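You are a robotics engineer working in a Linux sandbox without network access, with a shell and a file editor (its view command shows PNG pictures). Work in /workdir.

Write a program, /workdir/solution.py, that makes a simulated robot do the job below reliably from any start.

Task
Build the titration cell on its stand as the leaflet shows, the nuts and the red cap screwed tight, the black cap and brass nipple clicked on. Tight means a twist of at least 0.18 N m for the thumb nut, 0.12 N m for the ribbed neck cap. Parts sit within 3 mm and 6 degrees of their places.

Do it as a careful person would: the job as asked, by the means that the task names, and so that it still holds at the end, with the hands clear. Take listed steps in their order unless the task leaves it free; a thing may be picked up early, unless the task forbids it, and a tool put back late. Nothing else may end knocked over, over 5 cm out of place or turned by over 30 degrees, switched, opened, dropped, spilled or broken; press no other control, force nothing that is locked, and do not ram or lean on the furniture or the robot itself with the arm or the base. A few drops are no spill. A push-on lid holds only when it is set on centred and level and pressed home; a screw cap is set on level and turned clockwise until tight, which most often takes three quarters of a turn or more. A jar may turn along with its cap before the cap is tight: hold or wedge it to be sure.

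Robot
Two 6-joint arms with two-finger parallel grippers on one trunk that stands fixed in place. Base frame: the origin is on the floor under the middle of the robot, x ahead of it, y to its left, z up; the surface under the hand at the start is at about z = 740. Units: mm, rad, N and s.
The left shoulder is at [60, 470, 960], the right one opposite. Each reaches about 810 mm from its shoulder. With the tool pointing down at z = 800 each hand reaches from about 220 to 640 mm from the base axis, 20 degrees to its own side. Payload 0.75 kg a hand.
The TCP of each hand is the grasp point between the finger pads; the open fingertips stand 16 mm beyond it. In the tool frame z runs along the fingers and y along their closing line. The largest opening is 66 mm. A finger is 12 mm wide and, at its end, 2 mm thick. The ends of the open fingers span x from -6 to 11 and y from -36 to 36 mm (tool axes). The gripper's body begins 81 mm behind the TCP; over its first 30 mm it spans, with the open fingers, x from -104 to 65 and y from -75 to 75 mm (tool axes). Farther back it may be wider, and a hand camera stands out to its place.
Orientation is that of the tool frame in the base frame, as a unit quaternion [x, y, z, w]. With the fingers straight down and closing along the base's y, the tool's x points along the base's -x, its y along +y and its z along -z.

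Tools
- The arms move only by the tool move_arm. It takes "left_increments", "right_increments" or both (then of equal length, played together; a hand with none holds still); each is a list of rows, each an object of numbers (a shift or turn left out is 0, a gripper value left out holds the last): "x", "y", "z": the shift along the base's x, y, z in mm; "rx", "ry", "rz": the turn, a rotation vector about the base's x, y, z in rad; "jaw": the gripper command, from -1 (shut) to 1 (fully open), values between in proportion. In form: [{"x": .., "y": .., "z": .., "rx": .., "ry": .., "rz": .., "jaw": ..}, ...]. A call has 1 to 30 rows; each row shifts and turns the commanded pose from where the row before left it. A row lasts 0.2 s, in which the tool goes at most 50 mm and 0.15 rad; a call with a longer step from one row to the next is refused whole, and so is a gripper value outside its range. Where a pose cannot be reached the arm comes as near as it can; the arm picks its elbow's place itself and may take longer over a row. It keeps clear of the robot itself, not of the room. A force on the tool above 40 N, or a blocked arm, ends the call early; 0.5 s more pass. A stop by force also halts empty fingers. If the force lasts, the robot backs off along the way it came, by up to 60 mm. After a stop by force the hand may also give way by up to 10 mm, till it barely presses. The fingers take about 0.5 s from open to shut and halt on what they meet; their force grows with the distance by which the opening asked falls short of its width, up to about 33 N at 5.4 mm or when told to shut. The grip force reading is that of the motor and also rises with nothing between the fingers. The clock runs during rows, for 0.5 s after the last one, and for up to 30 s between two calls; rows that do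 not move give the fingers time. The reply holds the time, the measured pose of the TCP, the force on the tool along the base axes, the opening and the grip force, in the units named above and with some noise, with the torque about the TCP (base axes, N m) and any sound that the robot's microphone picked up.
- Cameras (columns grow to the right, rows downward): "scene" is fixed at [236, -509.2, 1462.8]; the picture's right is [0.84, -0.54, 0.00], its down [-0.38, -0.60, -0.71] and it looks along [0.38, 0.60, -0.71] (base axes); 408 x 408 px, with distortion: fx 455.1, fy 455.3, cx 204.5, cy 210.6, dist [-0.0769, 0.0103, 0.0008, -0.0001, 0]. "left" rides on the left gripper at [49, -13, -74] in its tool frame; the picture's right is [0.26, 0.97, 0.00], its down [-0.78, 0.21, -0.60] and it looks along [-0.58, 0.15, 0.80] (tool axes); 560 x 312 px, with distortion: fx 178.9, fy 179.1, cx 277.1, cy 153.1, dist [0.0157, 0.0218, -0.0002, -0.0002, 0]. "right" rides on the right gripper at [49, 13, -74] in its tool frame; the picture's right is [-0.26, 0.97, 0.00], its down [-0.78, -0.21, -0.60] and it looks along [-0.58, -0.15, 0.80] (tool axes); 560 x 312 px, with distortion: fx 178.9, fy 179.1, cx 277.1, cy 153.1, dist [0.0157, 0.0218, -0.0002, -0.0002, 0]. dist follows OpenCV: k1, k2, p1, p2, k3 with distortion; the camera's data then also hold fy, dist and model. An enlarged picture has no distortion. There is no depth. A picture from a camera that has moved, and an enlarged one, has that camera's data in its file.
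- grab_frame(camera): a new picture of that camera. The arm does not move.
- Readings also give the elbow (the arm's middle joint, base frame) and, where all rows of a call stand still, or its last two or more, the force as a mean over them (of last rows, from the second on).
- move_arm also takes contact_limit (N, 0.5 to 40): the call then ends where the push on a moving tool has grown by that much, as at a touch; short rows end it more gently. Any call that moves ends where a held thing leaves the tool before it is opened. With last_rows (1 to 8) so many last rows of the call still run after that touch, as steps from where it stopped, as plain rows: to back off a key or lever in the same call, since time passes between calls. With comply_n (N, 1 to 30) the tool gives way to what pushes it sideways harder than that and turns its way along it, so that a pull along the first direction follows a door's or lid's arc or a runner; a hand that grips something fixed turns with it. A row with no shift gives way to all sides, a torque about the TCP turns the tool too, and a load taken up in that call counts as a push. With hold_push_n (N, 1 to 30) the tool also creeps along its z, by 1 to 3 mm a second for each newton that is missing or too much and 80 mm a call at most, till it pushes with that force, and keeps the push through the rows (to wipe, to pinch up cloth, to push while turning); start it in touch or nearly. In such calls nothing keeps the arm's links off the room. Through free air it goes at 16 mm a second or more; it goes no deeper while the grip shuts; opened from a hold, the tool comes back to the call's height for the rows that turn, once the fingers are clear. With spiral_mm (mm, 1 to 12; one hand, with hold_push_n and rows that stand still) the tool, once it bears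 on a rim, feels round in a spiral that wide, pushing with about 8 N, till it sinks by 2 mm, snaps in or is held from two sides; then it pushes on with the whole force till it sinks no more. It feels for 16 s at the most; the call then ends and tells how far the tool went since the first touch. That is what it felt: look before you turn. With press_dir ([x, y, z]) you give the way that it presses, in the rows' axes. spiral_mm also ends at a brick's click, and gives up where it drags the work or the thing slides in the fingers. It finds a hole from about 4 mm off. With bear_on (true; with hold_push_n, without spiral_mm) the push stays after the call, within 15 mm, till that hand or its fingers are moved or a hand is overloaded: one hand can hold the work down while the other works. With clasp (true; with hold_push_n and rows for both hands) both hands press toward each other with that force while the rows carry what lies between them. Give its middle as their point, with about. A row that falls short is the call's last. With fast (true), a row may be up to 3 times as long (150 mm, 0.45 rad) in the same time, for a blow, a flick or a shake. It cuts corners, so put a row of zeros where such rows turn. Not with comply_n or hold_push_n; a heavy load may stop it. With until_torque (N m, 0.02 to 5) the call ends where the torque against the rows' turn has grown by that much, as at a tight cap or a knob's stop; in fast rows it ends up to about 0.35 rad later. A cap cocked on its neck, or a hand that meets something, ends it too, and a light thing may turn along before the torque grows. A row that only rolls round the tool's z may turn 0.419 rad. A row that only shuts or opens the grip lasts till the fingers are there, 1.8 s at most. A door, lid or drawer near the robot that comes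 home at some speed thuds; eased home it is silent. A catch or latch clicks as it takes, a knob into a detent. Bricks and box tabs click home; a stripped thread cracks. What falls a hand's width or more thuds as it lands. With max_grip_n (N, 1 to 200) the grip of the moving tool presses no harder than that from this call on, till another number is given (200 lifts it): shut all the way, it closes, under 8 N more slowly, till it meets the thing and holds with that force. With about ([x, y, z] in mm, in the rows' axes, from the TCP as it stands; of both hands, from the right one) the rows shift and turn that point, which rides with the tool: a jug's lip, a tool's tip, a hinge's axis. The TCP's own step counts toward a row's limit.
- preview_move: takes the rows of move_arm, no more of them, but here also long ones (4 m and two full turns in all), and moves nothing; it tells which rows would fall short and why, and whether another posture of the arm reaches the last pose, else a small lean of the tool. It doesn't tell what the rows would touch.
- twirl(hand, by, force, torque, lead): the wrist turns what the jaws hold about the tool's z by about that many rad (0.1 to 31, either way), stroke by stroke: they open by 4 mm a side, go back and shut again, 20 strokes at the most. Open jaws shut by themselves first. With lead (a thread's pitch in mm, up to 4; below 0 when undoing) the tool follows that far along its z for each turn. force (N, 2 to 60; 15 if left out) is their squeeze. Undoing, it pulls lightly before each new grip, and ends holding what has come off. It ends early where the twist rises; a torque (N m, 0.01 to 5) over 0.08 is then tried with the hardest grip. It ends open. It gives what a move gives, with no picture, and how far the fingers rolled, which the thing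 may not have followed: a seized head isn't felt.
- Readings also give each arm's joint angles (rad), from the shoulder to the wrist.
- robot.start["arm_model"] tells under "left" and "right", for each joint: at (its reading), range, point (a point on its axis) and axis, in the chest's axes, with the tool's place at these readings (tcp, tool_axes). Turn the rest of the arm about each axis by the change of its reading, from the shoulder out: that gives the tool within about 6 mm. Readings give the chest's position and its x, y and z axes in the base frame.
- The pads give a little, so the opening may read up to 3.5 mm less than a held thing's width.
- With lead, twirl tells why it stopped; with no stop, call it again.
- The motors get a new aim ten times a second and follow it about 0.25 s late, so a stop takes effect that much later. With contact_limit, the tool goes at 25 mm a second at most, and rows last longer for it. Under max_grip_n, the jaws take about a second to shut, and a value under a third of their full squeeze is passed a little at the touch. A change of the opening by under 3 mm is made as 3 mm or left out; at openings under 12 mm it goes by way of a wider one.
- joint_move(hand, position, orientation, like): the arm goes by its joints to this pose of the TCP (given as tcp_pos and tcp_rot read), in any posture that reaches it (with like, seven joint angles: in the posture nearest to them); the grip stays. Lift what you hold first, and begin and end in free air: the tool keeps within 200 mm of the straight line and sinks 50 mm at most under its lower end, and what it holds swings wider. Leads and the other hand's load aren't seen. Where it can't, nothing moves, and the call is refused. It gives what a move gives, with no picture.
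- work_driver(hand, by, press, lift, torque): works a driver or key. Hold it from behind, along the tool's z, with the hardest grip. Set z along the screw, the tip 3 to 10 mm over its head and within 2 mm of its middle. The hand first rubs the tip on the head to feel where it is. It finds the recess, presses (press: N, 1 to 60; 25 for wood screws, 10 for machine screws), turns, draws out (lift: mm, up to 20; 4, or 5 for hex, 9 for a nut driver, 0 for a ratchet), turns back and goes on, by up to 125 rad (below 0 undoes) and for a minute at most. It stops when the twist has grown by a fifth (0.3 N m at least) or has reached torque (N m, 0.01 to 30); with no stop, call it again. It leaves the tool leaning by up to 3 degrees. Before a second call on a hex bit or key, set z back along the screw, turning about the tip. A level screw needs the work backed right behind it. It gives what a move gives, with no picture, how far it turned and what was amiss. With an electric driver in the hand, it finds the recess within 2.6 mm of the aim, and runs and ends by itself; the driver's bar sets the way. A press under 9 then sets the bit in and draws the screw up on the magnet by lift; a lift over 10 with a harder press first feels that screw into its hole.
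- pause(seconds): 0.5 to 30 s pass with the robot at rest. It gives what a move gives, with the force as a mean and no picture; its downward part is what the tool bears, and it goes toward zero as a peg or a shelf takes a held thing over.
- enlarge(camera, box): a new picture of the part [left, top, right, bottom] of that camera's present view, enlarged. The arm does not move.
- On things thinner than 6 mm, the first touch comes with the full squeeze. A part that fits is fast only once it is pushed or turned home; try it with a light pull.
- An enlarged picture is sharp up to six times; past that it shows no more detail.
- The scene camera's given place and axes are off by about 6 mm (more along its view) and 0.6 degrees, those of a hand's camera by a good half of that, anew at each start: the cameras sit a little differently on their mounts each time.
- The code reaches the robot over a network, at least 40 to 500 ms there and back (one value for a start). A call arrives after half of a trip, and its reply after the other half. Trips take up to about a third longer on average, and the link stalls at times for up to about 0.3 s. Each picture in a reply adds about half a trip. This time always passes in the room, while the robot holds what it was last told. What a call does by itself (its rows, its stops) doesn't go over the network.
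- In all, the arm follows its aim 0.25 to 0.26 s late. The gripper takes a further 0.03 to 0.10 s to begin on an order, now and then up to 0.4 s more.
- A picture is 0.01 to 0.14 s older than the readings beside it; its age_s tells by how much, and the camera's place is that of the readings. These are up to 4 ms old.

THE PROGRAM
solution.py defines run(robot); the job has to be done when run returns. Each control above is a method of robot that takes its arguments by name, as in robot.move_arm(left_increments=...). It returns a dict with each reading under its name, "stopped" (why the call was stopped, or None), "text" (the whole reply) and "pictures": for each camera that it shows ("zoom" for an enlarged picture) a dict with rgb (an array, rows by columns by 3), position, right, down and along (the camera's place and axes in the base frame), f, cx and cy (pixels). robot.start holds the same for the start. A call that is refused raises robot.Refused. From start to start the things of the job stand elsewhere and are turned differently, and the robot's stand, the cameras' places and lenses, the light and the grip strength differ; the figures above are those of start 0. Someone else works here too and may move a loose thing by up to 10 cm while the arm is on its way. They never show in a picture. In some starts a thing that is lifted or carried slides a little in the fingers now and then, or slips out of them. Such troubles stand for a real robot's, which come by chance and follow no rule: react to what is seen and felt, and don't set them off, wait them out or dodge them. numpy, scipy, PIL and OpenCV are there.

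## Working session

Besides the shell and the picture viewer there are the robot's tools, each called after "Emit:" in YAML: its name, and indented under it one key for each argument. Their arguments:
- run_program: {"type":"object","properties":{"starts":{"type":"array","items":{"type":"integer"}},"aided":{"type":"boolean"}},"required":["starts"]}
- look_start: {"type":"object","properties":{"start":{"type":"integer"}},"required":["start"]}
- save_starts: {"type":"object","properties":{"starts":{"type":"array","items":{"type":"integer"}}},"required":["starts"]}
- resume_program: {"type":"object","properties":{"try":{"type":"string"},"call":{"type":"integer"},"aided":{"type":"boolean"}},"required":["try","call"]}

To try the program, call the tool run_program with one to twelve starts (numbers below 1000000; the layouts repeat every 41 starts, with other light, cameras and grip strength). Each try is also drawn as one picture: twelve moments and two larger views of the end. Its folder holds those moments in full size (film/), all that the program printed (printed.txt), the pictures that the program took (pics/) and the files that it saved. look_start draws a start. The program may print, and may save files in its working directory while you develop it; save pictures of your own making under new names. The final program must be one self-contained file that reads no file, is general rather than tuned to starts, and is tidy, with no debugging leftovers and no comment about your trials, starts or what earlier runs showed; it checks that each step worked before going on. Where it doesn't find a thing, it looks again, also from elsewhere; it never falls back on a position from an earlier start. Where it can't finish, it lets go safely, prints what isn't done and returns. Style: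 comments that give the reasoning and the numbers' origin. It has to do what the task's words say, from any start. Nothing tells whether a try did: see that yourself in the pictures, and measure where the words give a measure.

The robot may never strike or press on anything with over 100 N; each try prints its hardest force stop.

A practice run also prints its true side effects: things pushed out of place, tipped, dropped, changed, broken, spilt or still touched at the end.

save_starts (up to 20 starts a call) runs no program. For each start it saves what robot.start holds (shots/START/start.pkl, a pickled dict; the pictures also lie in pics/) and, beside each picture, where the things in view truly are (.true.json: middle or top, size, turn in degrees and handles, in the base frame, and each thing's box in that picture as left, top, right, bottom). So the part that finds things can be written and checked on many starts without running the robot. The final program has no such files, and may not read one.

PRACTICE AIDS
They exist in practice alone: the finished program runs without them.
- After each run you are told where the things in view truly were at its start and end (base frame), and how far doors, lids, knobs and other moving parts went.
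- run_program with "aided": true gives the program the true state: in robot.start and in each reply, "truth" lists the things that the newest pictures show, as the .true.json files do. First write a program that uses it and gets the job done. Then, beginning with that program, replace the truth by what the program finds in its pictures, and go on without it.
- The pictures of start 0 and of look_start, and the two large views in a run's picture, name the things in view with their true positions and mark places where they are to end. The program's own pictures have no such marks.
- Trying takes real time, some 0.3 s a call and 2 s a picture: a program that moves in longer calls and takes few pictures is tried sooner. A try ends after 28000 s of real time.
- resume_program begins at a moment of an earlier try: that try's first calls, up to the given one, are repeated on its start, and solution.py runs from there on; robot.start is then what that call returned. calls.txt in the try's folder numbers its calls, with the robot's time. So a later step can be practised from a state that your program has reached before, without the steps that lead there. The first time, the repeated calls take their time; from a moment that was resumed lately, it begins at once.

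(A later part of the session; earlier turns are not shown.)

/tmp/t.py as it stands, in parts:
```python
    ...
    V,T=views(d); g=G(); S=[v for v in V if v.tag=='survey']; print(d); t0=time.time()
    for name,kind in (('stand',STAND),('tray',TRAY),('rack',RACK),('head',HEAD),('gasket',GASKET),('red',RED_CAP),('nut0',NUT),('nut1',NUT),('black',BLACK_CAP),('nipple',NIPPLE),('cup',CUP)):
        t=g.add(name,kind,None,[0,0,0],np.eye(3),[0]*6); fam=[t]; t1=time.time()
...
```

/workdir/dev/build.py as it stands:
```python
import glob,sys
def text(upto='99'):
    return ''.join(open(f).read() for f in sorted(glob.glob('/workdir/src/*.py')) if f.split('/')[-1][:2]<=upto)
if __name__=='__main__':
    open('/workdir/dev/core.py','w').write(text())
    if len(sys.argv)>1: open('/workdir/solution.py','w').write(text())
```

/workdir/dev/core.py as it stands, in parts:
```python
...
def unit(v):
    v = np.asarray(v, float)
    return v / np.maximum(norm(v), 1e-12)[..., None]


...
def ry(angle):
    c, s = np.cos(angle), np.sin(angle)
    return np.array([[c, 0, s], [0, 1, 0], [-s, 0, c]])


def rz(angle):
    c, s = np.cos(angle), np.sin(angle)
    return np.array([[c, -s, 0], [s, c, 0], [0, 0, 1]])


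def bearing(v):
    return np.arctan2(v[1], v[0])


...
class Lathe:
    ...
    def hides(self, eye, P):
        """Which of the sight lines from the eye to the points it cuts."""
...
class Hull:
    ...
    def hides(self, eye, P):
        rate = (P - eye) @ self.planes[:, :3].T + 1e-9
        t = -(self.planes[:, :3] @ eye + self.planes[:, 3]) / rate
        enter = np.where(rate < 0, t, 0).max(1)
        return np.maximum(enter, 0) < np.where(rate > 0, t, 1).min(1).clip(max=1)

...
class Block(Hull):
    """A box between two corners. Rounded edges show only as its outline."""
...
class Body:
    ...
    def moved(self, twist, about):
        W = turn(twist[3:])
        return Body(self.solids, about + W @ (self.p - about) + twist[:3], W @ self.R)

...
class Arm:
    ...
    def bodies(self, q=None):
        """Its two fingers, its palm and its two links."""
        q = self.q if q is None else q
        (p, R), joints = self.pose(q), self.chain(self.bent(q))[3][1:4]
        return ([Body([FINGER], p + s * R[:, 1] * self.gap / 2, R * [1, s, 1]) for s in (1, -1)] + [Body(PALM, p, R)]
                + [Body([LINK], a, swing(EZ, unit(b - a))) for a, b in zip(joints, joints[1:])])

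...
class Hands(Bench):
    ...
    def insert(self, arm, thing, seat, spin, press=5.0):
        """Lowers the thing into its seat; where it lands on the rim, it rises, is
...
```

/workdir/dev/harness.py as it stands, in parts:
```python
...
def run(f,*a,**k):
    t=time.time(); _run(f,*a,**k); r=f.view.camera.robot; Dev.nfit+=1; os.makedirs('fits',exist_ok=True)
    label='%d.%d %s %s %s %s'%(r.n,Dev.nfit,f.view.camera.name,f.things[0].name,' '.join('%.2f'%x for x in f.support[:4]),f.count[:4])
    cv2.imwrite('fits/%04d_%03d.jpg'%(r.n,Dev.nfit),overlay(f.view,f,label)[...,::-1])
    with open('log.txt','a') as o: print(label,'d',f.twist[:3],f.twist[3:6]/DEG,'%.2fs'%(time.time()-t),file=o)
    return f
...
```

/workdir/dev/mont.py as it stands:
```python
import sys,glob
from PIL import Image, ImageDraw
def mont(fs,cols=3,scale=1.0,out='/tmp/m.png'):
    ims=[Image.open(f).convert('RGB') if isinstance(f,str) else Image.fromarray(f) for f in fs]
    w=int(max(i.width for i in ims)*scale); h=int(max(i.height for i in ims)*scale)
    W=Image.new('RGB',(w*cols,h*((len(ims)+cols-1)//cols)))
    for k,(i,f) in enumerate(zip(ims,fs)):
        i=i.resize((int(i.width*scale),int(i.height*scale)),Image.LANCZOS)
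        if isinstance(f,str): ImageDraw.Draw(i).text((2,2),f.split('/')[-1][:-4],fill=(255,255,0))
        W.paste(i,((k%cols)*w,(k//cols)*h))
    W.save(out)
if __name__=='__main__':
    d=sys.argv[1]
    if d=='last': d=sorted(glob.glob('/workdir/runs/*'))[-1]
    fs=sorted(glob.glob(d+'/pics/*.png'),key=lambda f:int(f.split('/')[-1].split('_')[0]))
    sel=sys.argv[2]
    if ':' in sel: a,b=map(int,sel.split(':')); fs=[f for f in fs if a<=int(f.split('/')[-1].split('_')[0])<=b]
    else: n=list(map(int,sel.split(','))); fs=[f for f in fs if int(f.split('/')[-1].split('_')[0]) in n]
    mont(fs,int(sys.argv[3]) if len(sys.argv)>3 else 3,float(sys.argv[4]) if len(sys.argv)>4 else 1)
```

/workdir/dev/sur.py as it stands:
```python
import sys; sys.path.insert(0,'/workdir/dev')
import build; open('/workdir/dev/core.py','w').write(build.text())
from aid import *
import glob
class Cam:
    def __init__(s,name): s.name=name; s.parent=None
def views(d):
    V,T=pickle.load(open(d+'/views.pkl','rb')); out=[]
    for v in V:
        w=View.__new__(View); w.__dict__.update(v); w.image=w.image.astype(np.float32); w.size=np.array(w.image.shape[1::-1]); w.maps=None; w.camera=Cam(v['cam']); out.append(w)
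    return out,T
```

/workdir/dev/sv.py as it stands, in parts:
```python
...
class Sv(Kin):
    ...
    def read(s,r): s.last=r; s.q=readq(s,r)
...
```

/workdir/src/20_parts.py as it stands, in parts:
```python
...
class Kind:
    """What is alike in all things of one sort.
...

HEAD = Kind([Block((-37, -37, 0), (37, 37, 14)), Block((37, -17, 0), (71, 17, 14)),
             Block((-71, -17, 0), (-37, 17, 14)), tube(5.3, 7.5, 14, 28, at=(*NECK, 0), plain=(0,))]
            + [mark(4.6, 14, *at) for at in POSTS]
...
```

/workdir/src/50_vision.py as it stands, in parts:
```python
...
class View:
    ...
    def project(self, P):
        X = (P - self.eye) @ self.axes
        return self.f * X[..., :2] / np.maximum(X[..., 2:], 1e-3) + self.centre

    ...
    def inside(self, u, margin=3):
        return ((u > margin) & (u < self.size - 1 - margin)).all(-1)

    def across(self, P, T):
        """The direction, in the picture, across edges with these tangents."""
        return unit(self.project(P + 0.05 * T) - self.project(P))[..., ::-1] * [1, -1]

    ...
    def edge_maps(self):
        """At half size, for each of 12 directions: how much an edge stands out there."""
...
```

```bash
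cd /workdir; python3 - <<'E'
import sys; sys.path.insert(0,'/workdir/dev')
from sur import *
from scipy.optimize import least_squares
V,T=views('/workdir/runs/036_start11'); h,s=V[-1],V[-2]
obs=[(h,(-1,0),(132,42)),(h,(1,0),(382,29)),(h,(1,1),(357,243)),(s,(1,0),(244,169)),(s,(1,1),(295,89)),(s,(-1,1),(400,179))]
def corner(x,c): return np.array([x[0],x[1],744])+rz(x[2])@ry(x[3])@[0,c[0]*x[4],c[1]*x[5]]
r=least_squares(lambda x:np.concatenate([v.project(corner(x,c))-u for v,c,u in obs]),[720,100,0,.3,200,300]); print(r.x.round(3).tolist(),r.fun)
# refine on edges over all starts
def resid(x,v):
    out=[]
    for a,b in (((-1,0),(1,0)),((1,0),(1,1)),((1,1),(-1,1)),((-1,1),(-1,0))):
        A,B=corner(x,a),corner(x,b); P=np.linspace(A,B,40)[2:-2]; Tn=np.tile(unit(B-A),(len(P),1)); ok=v.inside(v.project(P),8)
        for b_ in v.hands: ok&=~b_.hides(v.eye,P)
        out.append((P[ok],Tn[ok]))
    return [np.vstack(a) for a in zip(*out)]
from scipy.optimize import differential_evolution
for d in sorted(glob.glob('/workdir/runs/036_*'))[:6]:
    V,T=views(d); v=V[-1]; M=v.edge_maps()
    def f(x):
        P,Tn=resid(x,v); u=np.round((v.project(P)-.5)/2).astype(int); k=np.round(bearing(v.across(P,Tn).T)/np.pi*12).astype(int)%12
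        return -M[k,u[:,1],u[:,0]].sum()
    o=differential_evolution(f,[(700,745),(30,170),(-.1,.1),(r.x[3]-.06,r.x[3]+.06),(r.x[4]-10,r.x[4]+10),(r.x[5]-15,r.x[5]+15)],popsize=12,maxiter=40,seed=1,polish=False); print(o.x.round(2).tolist(),round(o.fun))
E
```

```text
[725.335, 53.483, 0.026, 0.532, 207.455, 301.642] [-0.5  4.   1.2 -2.1 -1.7  0.4 -0.8 -1.   3.7 -1.1 -2.6  1.5]
[718.78, 62.72, -0.03, 0.5, 207.44, 299.72] -66
[727.0, 49.86, 0.03, 0.58, 213.39, 311.15] -64
[733.21, 127.03, 0.0, 0.54, 210.86, 305.5] -72
[711.41, 159.16, -0.02, 0.52, 210.58, 303.02] -73
[719.08, 63.41, 0.04, 0.52, 211.48, 302.82] -63
[716.3, 116.64, 0.06, 0.53, 211.82, 305.09] -63
```

```bash
cd /workdir; ls runs/024_start0 runs/033_start0 runs/033_start0/film | head -60; ls pics | head; sed -n 1,60p runs/024_start0/log.txt | cut -c1-150
```

```text
runs/024_start0:
calls.txt
film
film.png
fits
log.pkl
log.txt
pics
printed.txt
solution.py
state_bar.pkl
state_gasket.pkl
state_gasket_over.pkl
state_head.pkl
state_head_over.pkl

runs/033_start0:
calls.txt
film
film.png
fits
loads.txt
log.pkl
log.txt
pics
printed.txt
solution.py
state_bead.pkl
state_bead_over.pkl
state_black.pkl
state_black_over.pkl
state_nipple.pkl
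state_nipple_over.pkl
state_stopper.pkl
state_stopper_over.pkl

runs/033_start0/film:
00_1382s.png
01_1382s.png
02_1455s.png
03_1455s.png
04_1455s.png
05_1536s.png
06_1536s.png
07_1618s.png
08_1618s.png
09_1618s.png
10_1638s.png
11_1638s.png
166 plan bar -12.78 right 35.00
166 plan bar -12.78 right 35.00
166 plan bar -12.78 right 35.00
166 plan bar -11.19 right 42.00
166 plan bar 3.43 right 10.00
166 plan bar 7.36 right 20.00
166 drop 36
169.1 right bar 0.57 [55] d [-0.9 -0.6 -0. ] [ 0.4  0.  -0.1] 0.06s
171.2 right bar 0.54 [59] d [-0.1 -0.1 -0.3] [-0.  -0.4  0. ] 0.05s
172    sink 12.0 [ 0.3 -0.2 -0.2] [1.  0.5 1.7]
173    sink 7.0 [ 0.1 -0.6 -1.5] [-4.8 -3.6  0.4]
174    sink 3.0 [0.1 0.6 1.2] [0.5 0.6 1.9]
176 grasped bar 7.20 8.10 [ 0.  -0.7 -1. ] [-3.4 -2.   1.1]
177 lifted 7.10 [ 0.3  0.5 -3.1]
181.3 left cup 0.68 0.74 [156  79] d [ 0.1 -0.2 -0.2] [ 0.4 -0.2  0.2] 0.18s
181.4 left bar 0.57 [33] d [ 1.2  1.2 -0.1] [ 0.   0.1 -0. ] 0.05s
182.5 right cup 0.67 0.65 [282 235] d [ 0.4  0.5 -0. ] [0.  0.  0.1] 0.20s
182.6 right bar 0.59 [24] d [ 0.  -0.3 -0.1] [ 0.1  0.4 -0. ] 0.04s
183    sink 10.0 [ 0.4  0.3 -1.2] [ 2.9  4.9 -0.4]
184    sink 6.5 [0.6 0.1 3.1] [4.7 8.7 0.3]
185    sink 3.5 [-2.4 -0.6 -2.9] [0.5 2.4 1.9]
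186    sink 17.5 [-0.7  0.5  1.6] [-0.1 -0.3 -2.4]
187    sink 10.5 [ 0.6  0.2 -1.3] [0.2 1.8 1.7]
188    sink 6.5 [0.5 0.4 0.2] [0.4 1.2 1.7]
189    sink 3.5 [ 1.  -0.3 -0. ] [0.7 1.8 2.3]
190    lower 37.4 36.2 [ 0.5 -0.4 -1.3] [ 2.5  4.5 -1.4]
191    lower 34.2 33.8 [ 0.4 -0.2 -0.4] [1.3 1.3 2.9]
192    lower 31.8 33.0 [0.8 0.3 1.2] [-3.1 -7.6 -0.2]
193    lower 29.8 28.6 [ 0.4 -0.4 -1.2] [-1.8 -3.   0.3]
194    lower 12.6 12.6 [0.5 0.1 0.1] [0.  0.1 2.4]
195    lower 4.0 3.8 [ 0.3 -0.1 -0.2] [1.1 1.8 0.8]
196    lower 1.8 1.9 [0.3 0.4 0. ] [1.9 1.4 3.1]
197    lower -0.2 0.1 [0.1 0.5 0.3] [-0.2  0.6  1.4]
198    lower -2.2 -1.7 [0.2 0.6 0.4] [0.2 1.5 2. ]
199    lower -4.2 -4.2 [ 0.6  0.8 -0.1] [0.6 1.2 1. ]
203 SAVED bar call 203
203 plan gasket 6.64 left 0.00
207.7 left gasket 0.76 [200] d [ 1.   0.5 -0.1] [ 0. -0. -0.] 0.07s
209.8 left gasket 0.77 [189] d [ 0.  -0.4 -0.2] [ 0. -0. -0.] 0.07s
210    sink 12.0 [ 1.2 -1.3  0.9] [-3.2  1.8  2.2]
211    sink 7.0 [ 1.4 -1.2  0.8] [-1.1  1.4  2.1]
212    sink 3.0 [-0.5  0.8 -1. ] [ 0.5 -0.3  1.8]
214 grasped gasket 6.20 7.20 [-1.3  0.4 -1.2] [ 0.7 -0.8  5.5]
215 lifted 6.20 [ 0.5 -0.1 -3.2]
219.9 right cup 0.60 0.64 [202  93] d [-0.6  0.6 -0.1] [0.  0.1 0.1] 0.16s
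219.10 right gasket 0.73 [229] d [0.7 1.  1. ] [-0.8  0.9  0. ] 0.08s
220.11 left cup 0.57 0.63 [111 260] d [ 0.  -0.3  0.3] [-0.1  0.  -0.1] 0.16s
220.12 left gasket 0.76 [157] d [ 0.8 -0.2 -0.5] [0.1 0.  0.1] 0.08s
220 SAVED gasket_over call 220
221    sink 10.0 [ 0.7 -0.2 -0.1] [-2.3  2.8  0.3]
222    sink 6.5 [ 0.5 -0.1  0.4] [ 0.5 -0.6  1.3]
223    sink 3.5 [ 0.   0.2 -1.4] [ 1.3 -0.3  2. ]
224    lower 6.1 6.8 [ 0.2 -0.6  0.8] [-0.2  0.6  3.2]
225    lower 4.1 6.8 [ 1.  -0.5  2.8] [-0.3  0.2  7.1]
227.13 right cup 0.61 0.65 [202 102] d [0.3 0.  0. ] [-0.   0.1 -0. ] 0.16s
227.14 right gasket 0.74 [229] d [0.1 0.5 0.2] [-0.1  0.2  0. ] 0.07s
228.15 left cup 0.61 0.64 [104 244] d [-0.2  0.2  0.1] [-0.  0.  0.] 0.16s
228.16 left gasket 0.77 [155] d [ 0.3 -0.4 -0.4] [ 0. -0. -0.] 0.07s
229    sink 10.0 [ 1.7 -2.1  2.5] [ 0.6 -0.8  1.6]
230    sink 6.5 [-1.   0.1 -0.1] [ 1.  -0.7  2. ]
```

View /workdir/runs/033_start0/film.png

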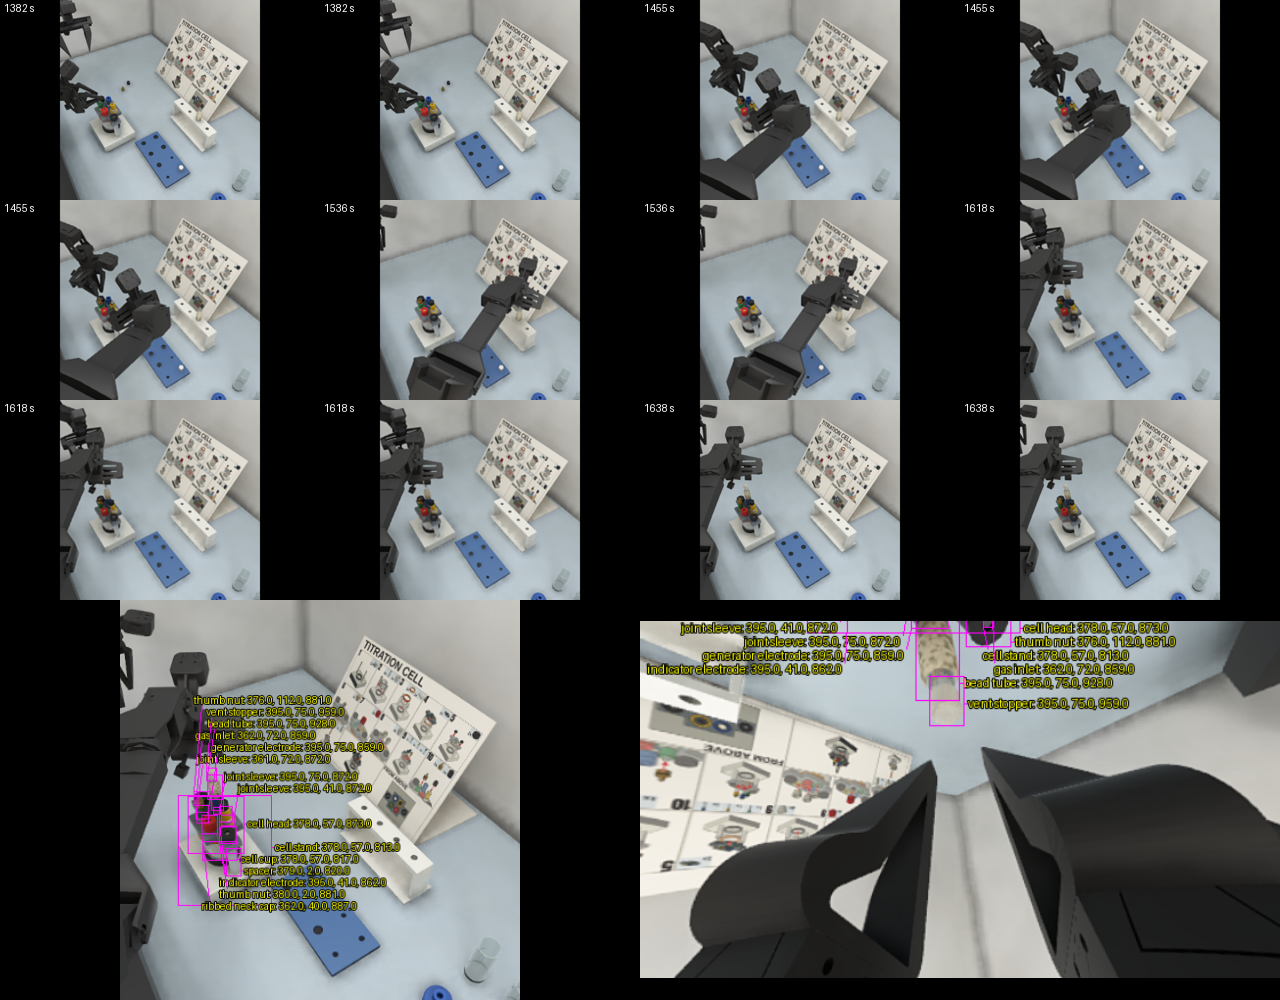

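```bash
cd /workdir; ls runs/002_start0/pics | tr '\n' ' '; echo; ls runs/003_start0/pics | tr '\n' ' '; python3 dev/mont.py runs/002_start0 0:99 5 0.8
```

```text
000_left.json 000_left.png 000_right.json 000_right.png 000_scene.json 000_scene.png 001_zoom.json 001_zoom.png 002_zoom.json 002_zoom.png 003_zoom.json 003_zoom.png 004_zoom.json 004_zoom.png 005_zoom.json 005_zoom.png 006_zoom.json 006_zoom.png 007_zoom.json 007_zoom.png 008_zoom.json 008_zoom.png 009_zoom.json 009_zoom.png 
000_left.json 000_left.png 000_right.json 000_right.png 000_scene.json 000_scene.png 014_right.json 014_right.png 015_zoom.json 015_zoom.png 016_zoom.json 016_zoom.png 
```

View /tmp/m.png

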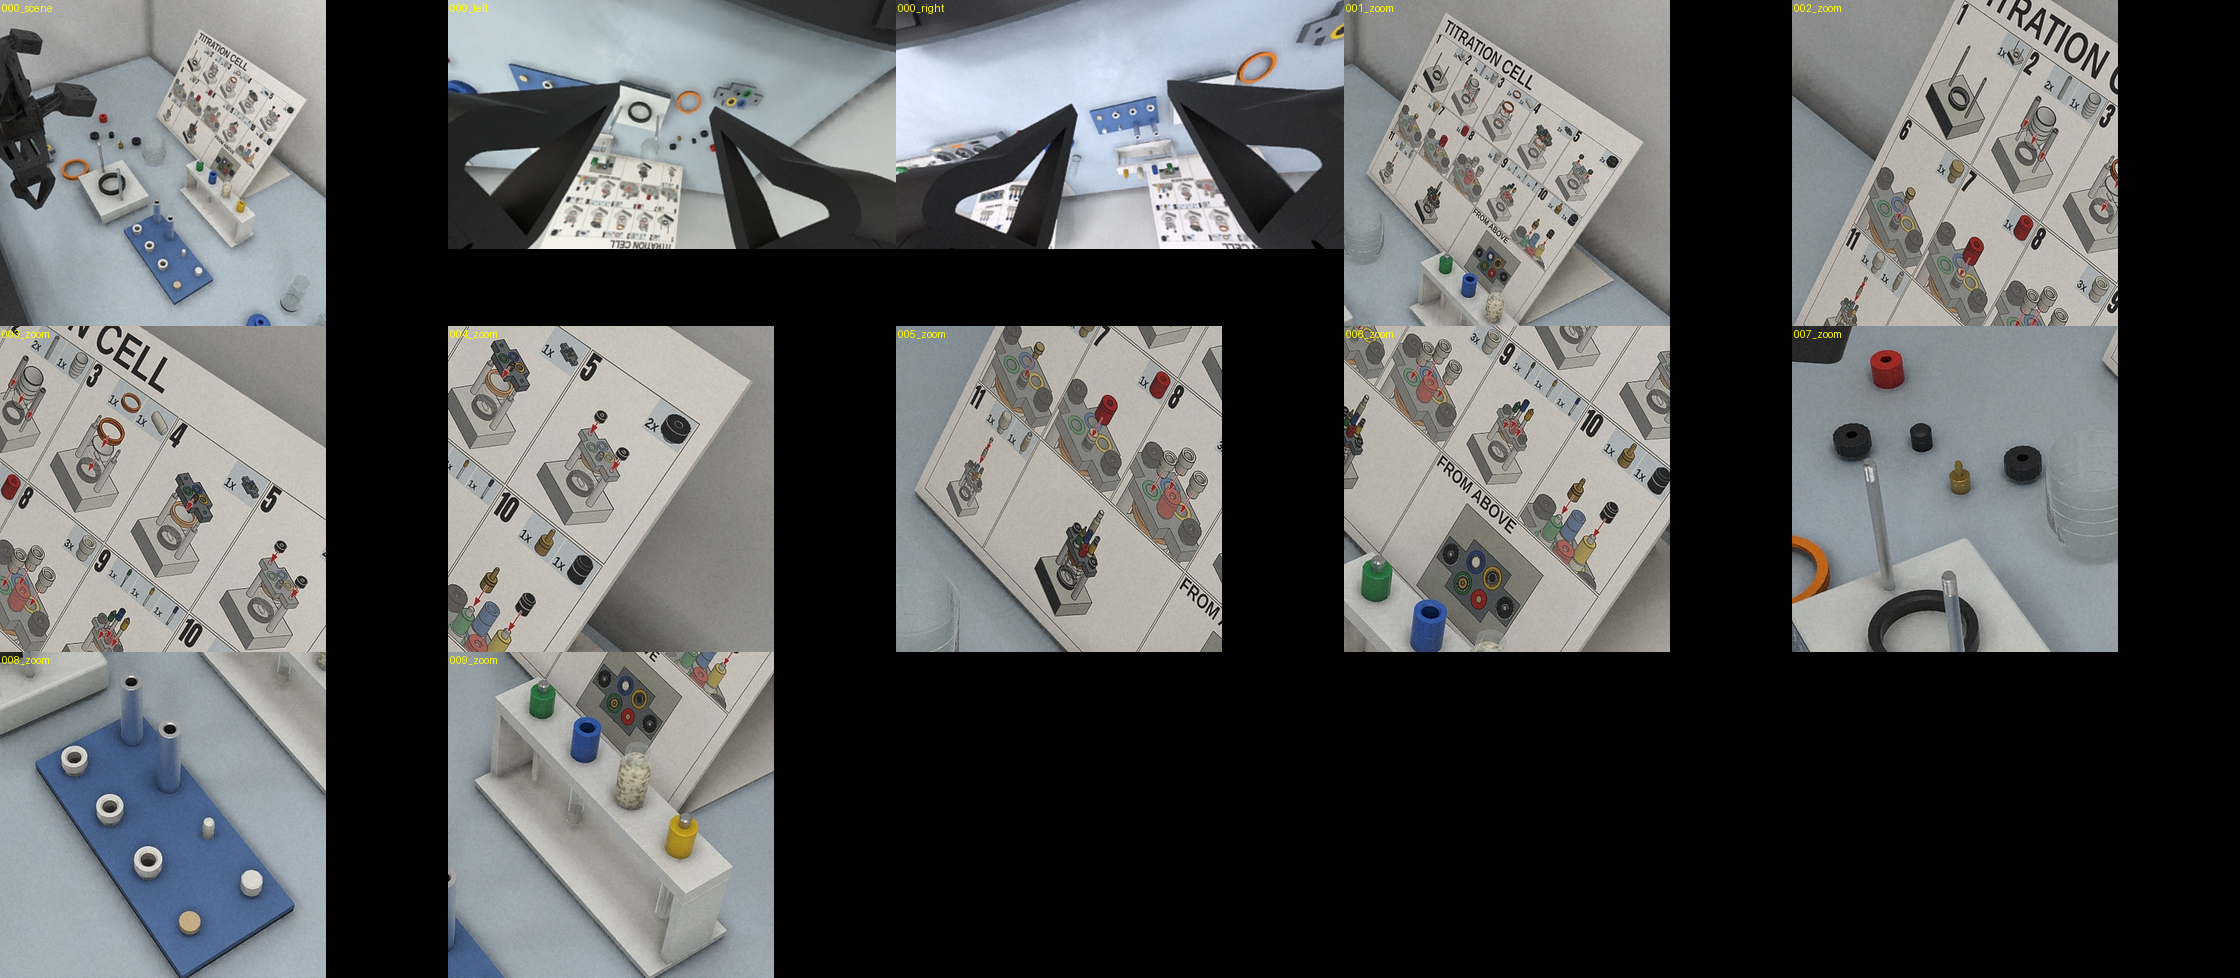

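```bash
cd /workdir; python3 - <<'E'
import cv2,numpy as np
im=cv2.imread('runs/002_start0/pics/003_zoom.png')
src=np.float32([[112,40],[224,113],[128,272],[22,197]]); 
M=cv2.getPerspectiveTransform(src,np.float32([[30,30],[630,30],[630,760],[30,760]]))
a=cv2.warpPerspective(im,M,(1300,800),flags=cv2.INTER_CUBIC)
cv2.imwrite('/tmp/m.png',a)
E
```

```text
(no output)
```

View /tmp/m.png

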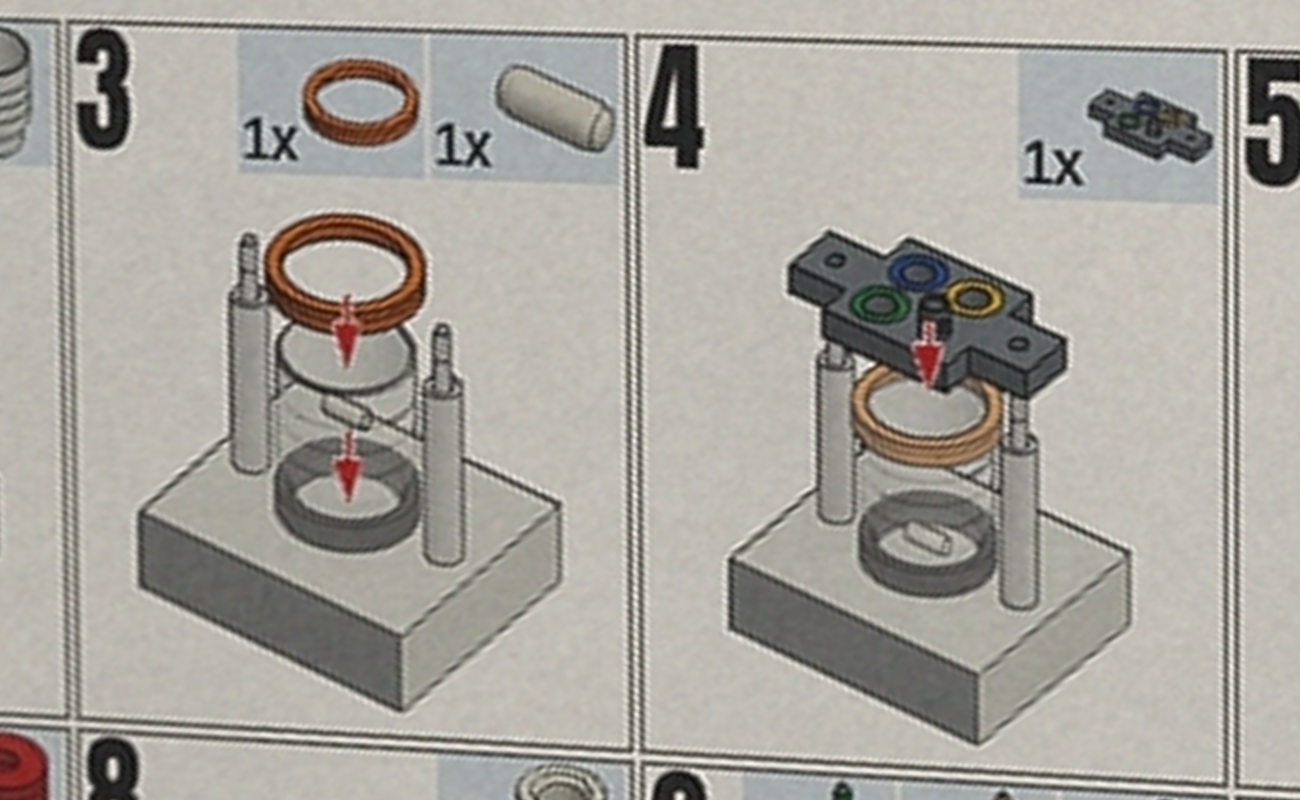

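```bash
cd /workdir; python3 - <<'E'
p='src/20_parts.py'; s=open(p).read()
s=s.replace('''
HEAD = Kind(''','''LEAFLET = Kind([Block((0, -211, 0), (3, 211, 303))], keyed=True)

HEAD = Kind(''')
open(p,'w').write(s)
p='/tmp/t.py'; s=open(p).read()
s=s.replace("    for name,kind in (('stand'","""    t=g.add('leaflet',LEAFLET,None,[720,100,744],ry(.525),[15,50,1,0,.005,.04])
    for v in (V[-2],V[-1]):
        t.put(None,[720,100,744],ry(.525),[15,50,1,0,.005,.04]); f=Fit(v,[t],v.hands).run(); b=f.bodies[0].moved(f.twist,f.bodies[0].middle); print('  leaflet',f.support.round(2).tolist(),b.p,int(bearing(b.R[:,1])/DEG-90),end='')
    t.put(None,b.p,b.R,[0]*6)
    for name,kind in (('stand'""")
open(p,'w').write(s)
E
python3 /tmp/t.py '1*' > /tmp/a.txt & python3 /tmp/t.py '[347]' > /tmp/b.txt; wait; cat /tmp/a.txt /tmp/b.txt | sed 's/array//g'
```

```text
/workdir/runs/036_start1
  leaflet [0.76] [732.6  64.7 743.7] -1  leaflet [0.75] [719.8  58.4 743. ] -1  raw 0.70 (([-1.8, -3.7,  0. ]), 6)  raw 0.46 (([ 13.3, -13.6,   0. ]), 1)
  tray 0.56 [-1.8  0.5] 0 8s;  rack 0.52 [0.  0.1] 0 9s;  head 0.69 [ 0.5 -0. ] 0 4s;  gasket 0.72 [ 1.  -0.1]  1s;  red 0.64 [758.1 368.3]  1s;  nut0 0.73 [598.7 228.1]  1s;  nut1 0.68 [641.1 284.2]  1s;  black 0.62 [687.4 333.2]  1s;  nipple 0.67 [482.  305.2]  1s;  cup 0.54 [-0.3  0.5]  1s;
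/workdir/runs/036_start11
  leaflet [0.78] [725.7  51.9 744.5] 2  leaflet [0.79] [725.3  52.3 743.3] 1  raw 0.69 (([ 6., -5.,  0.]), 2)  raw 0.68 (([-4.1, 16.8,  0. ]), -177)
  tray 0.56 [-2.2  0.5] 0 8s;  rack 0.55 [-2.8 -1.8] 0 8s;  head 0.72 [-0.7  0.4] 0 4s;  gasket 0.73 [-0.5  0.4]  1s;  red 0.74 [521.8 430.2]  1s;  nut0 0.73 [453.7 329.1]  1s;  nut1 0.71 [570.6 328.3]  1s;  black 0.65 [694.2 342.1]  1s;  nipple 0.69 [578.8 279.4]  1s;  cup 0.51 [-1.   0.2]  1s;
/workdir/runs/036_start12
  leaflet [0.75] [725.  117.6 741.3] 0  leaflet [0.79] [732.9 126.5 743.1] 0  raw 0.55 (([-14.8,  -3.2,   0. ]), -174)  raw 0.51 (([ -2.1, -19. ,   0. ]), 0)
  tray 0.66 [ 2.  -0.7] 0 10s;  rack 0.43 [2.2 0. ] 0 8s;  head 0.72 [2.1 1.2] 0 4s;  gasket 0.72 [0.5 1.7]  1s;  red 0.76 [550.7 324.2]  1s;  nut0 0.73 [630.3 280.4]  1s;  nut1 0.68 [550.7 397.2]  1s;  black 0.68 [599.7 237.6]  1s;  nipple 0.73 [546.4 258.8]  0s;  cup 0.55 [ 0.4 -0.9]  1s;
/workdir/runs/036_start13
  leaflet [0.77] [703.2 174.3 741.2] -1  leaflet [0.61] [710.5  67.7 742.9] 0  raw 0.57 (([ 13., -19.,   0.]), -2)  raw 0.69 (([0.9, 2.4, 0. ]), 178)
  tray 0.59 [0.5 0.2] 0 4s;  rack 0.57 [-1.2 -1.1] 0 6s;  head 0.75 [-3.4 -0.4] 0 4s;  gasket 0.73 [-1.8 -1.2]  1s;  red 0.75 [687.6 441.7]  0s;  nut0 0.72 [513.5 357.9]  1s;  nut1 0.71 [539.2 227. ]  1s;  black 0.66 [508.6 433.7]  1s;  nipple 0.71 [605.1 257.1]  1s;  cup 0.56 [-1.2  1. ]  1s;
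/workdir/runs/036_start15
  leaflet [0.77] [724.1  84.6 745.5] 2  leaflet [0.76] [730.5  54.8 742.5] 1  raw 0.73 (([0. , 1.4, 0. ]), 175)  raw 0.51 (([ -1.4, -16.8,   0. ]), 7)
  tray 0.65 [-2.2 -0.4] 0 3s;  rack 0.66 [-1.  -1.6] 0 6s;  head 0.76 [-0.6 -0.8] 0 4s;  gasket 0.73 [-0.7 -0.1]  1s;  red 0.75 [711.2 411.5]  0s;  nut0 0.75 [518.3 323.7]  1s;  nut1 0.73 [507.1 408.6]  1s;  black 0.73 [581.6 299.3]  1s;  nipple 0.73 [554.5 176.5]  1s;  cup 0.56 [ 0.5 -0.6]  1s;
/workdir/runs/036_start17
  leaflet [0.79] [720.5 121.2 742.9] 4  leaflet [0.69] [720.2 118.8 743.4] 1  raw 0.50 (([-8.8, 18.2,  0. ]), 3)  raw 0.53 (([-11.4,   1.7,   0. ]), 177)
  tray 0.54 [-0.1  0.1] 0 4s;  rack 0.53 [-0.1  1.6] 0 6s;  head 0.70 [-0.2  0.8] 0 4s;  gasket 0.70 [0.4 0.1]  1s;  red 0.69 [752.9 380.6]  0s;  nut0 0.74 [594.8 409. ]  1s;  nut1 0.69 [528.  246.2]  1s;  black 0.63 [616.  360.3]  1s;  nipple 0.69 [644.4 148.1]  1s;  cup 0.44 [0.1 0.4]  1s;
/workdir/runs/036_start19
  leaflet [0.74] [737.  133.6 744. ] -6  leaflet [0.71] [715.4 122.2 742.8] -3  raw 0.72 (([2.7, 6.8, 0. ]), -2)  raw 0.68 (([ 5.7, -4.3,  0. ]), 2)
  tray 0.57 [-0.4  0.5] 0 4s;  rack 0.56 [-0.3 -2.2] 0 6s;  head 0.75 [-1.8  0.3] 0 4s;  gasket 0.72 [-1.3 -0.2]  1s;  red 0.74 [663.1 402.6]  1s;  nut0 0.72 [559.2 342.1]  1s;  nut1 0.70 [533.2 447.4]  1s;  black 0.67 [645.6 340.4]  1s;  nipple 0.72 [606.9 137.7]  1s;  cup 0.56 [-0.8  1.2]  1s;
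/workdir/runs/036_start3
  leaflet [0.76] [716.8 145.7 741.9] -1  leaflet [0.63] [717.9  63.7 743.3] 0  raw 0.71 (([-0., -5.,  0.]), -179)  raw 0.64 (([ -5.9, -11.9,   0. ]), 178)
  tray 0.62 [1.4 1.4] 0 8s;  rack 0.50 [2.6 4.6] 0 8s;  head 0.72 [-1.9  0.5] 0 4s;  gasket 0.73 [-0.4 -0.2]  1s;  red 0.75 [583.3 369.9]  1s;  nut0 0.74 [600.  314.5]  1s;  nut1 0.72 [565.6 432.3]  1s;  black 0.61 [653.3 365.7]  1s;  nipple 0.75 [564.2 204.1]  1s;  cup 0.49 [-0.7  2. ]  1s;
/workdir/runs/036_start4
  leaflet [0.79] [708.6  89.2 743.8] 1  leaflet [0.79] [715.8  71.9 743.9] 1  raw 0.69 (([ 9.2, -3.5,  0. ]), -3)  raw 0.65 (([ -8.9, -15.8,   0. ]), 178)
  tray 0.62 [2.9 0.4] 0 6s;  rack 0.59 [4.1 5.7] 0 8s;  head 0.73 [-1.3  0.7] 0 4s;  gasket 0.71 [-0.6  0.6]  1s;  red 0.51 [756.6 329.7]  1s;  nut0 0.73 [578.8 445.7]  1s;  nut1 0.69 [562.  250.4]  1s;  black 0.71 [607.2 312.2]  1s;  nipple 0.73 [645.3 248.1]  1s;  cup 0.58 [0.8 2. ]  1s;
/workdir/runs/036_start7
  leaflet [0.77] [727.4  58.9 746.1] 2  leaflet [0.7] [732.   48.5 742.6] 0  raw 0.76 (([14.8, 14.1,  0. ]), 0)  raw 0.69 (([-10.8,   7.7,   0. ]), -179)
  tray 0.66 [0.5 0.2] 0 9s;  rack 0.53 [0.6 0.5] 0 9s;  head 0.75 [-1.4  0.3] 0 4s;  gasket 0.72 [-0.3 -0.6]  1s;  red 0.73 [639.2 436.5]  1s;  nut0 0.74 [697.  340.2]  1s;  nut1 0.73 [550.5 323.9]  1s;  black 0.71 [598.7 238.5]  1s;  nipple 0.72 [555.3 215.8]  1s;  cup 0.58 [-0.6  0.7]  1s;
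```

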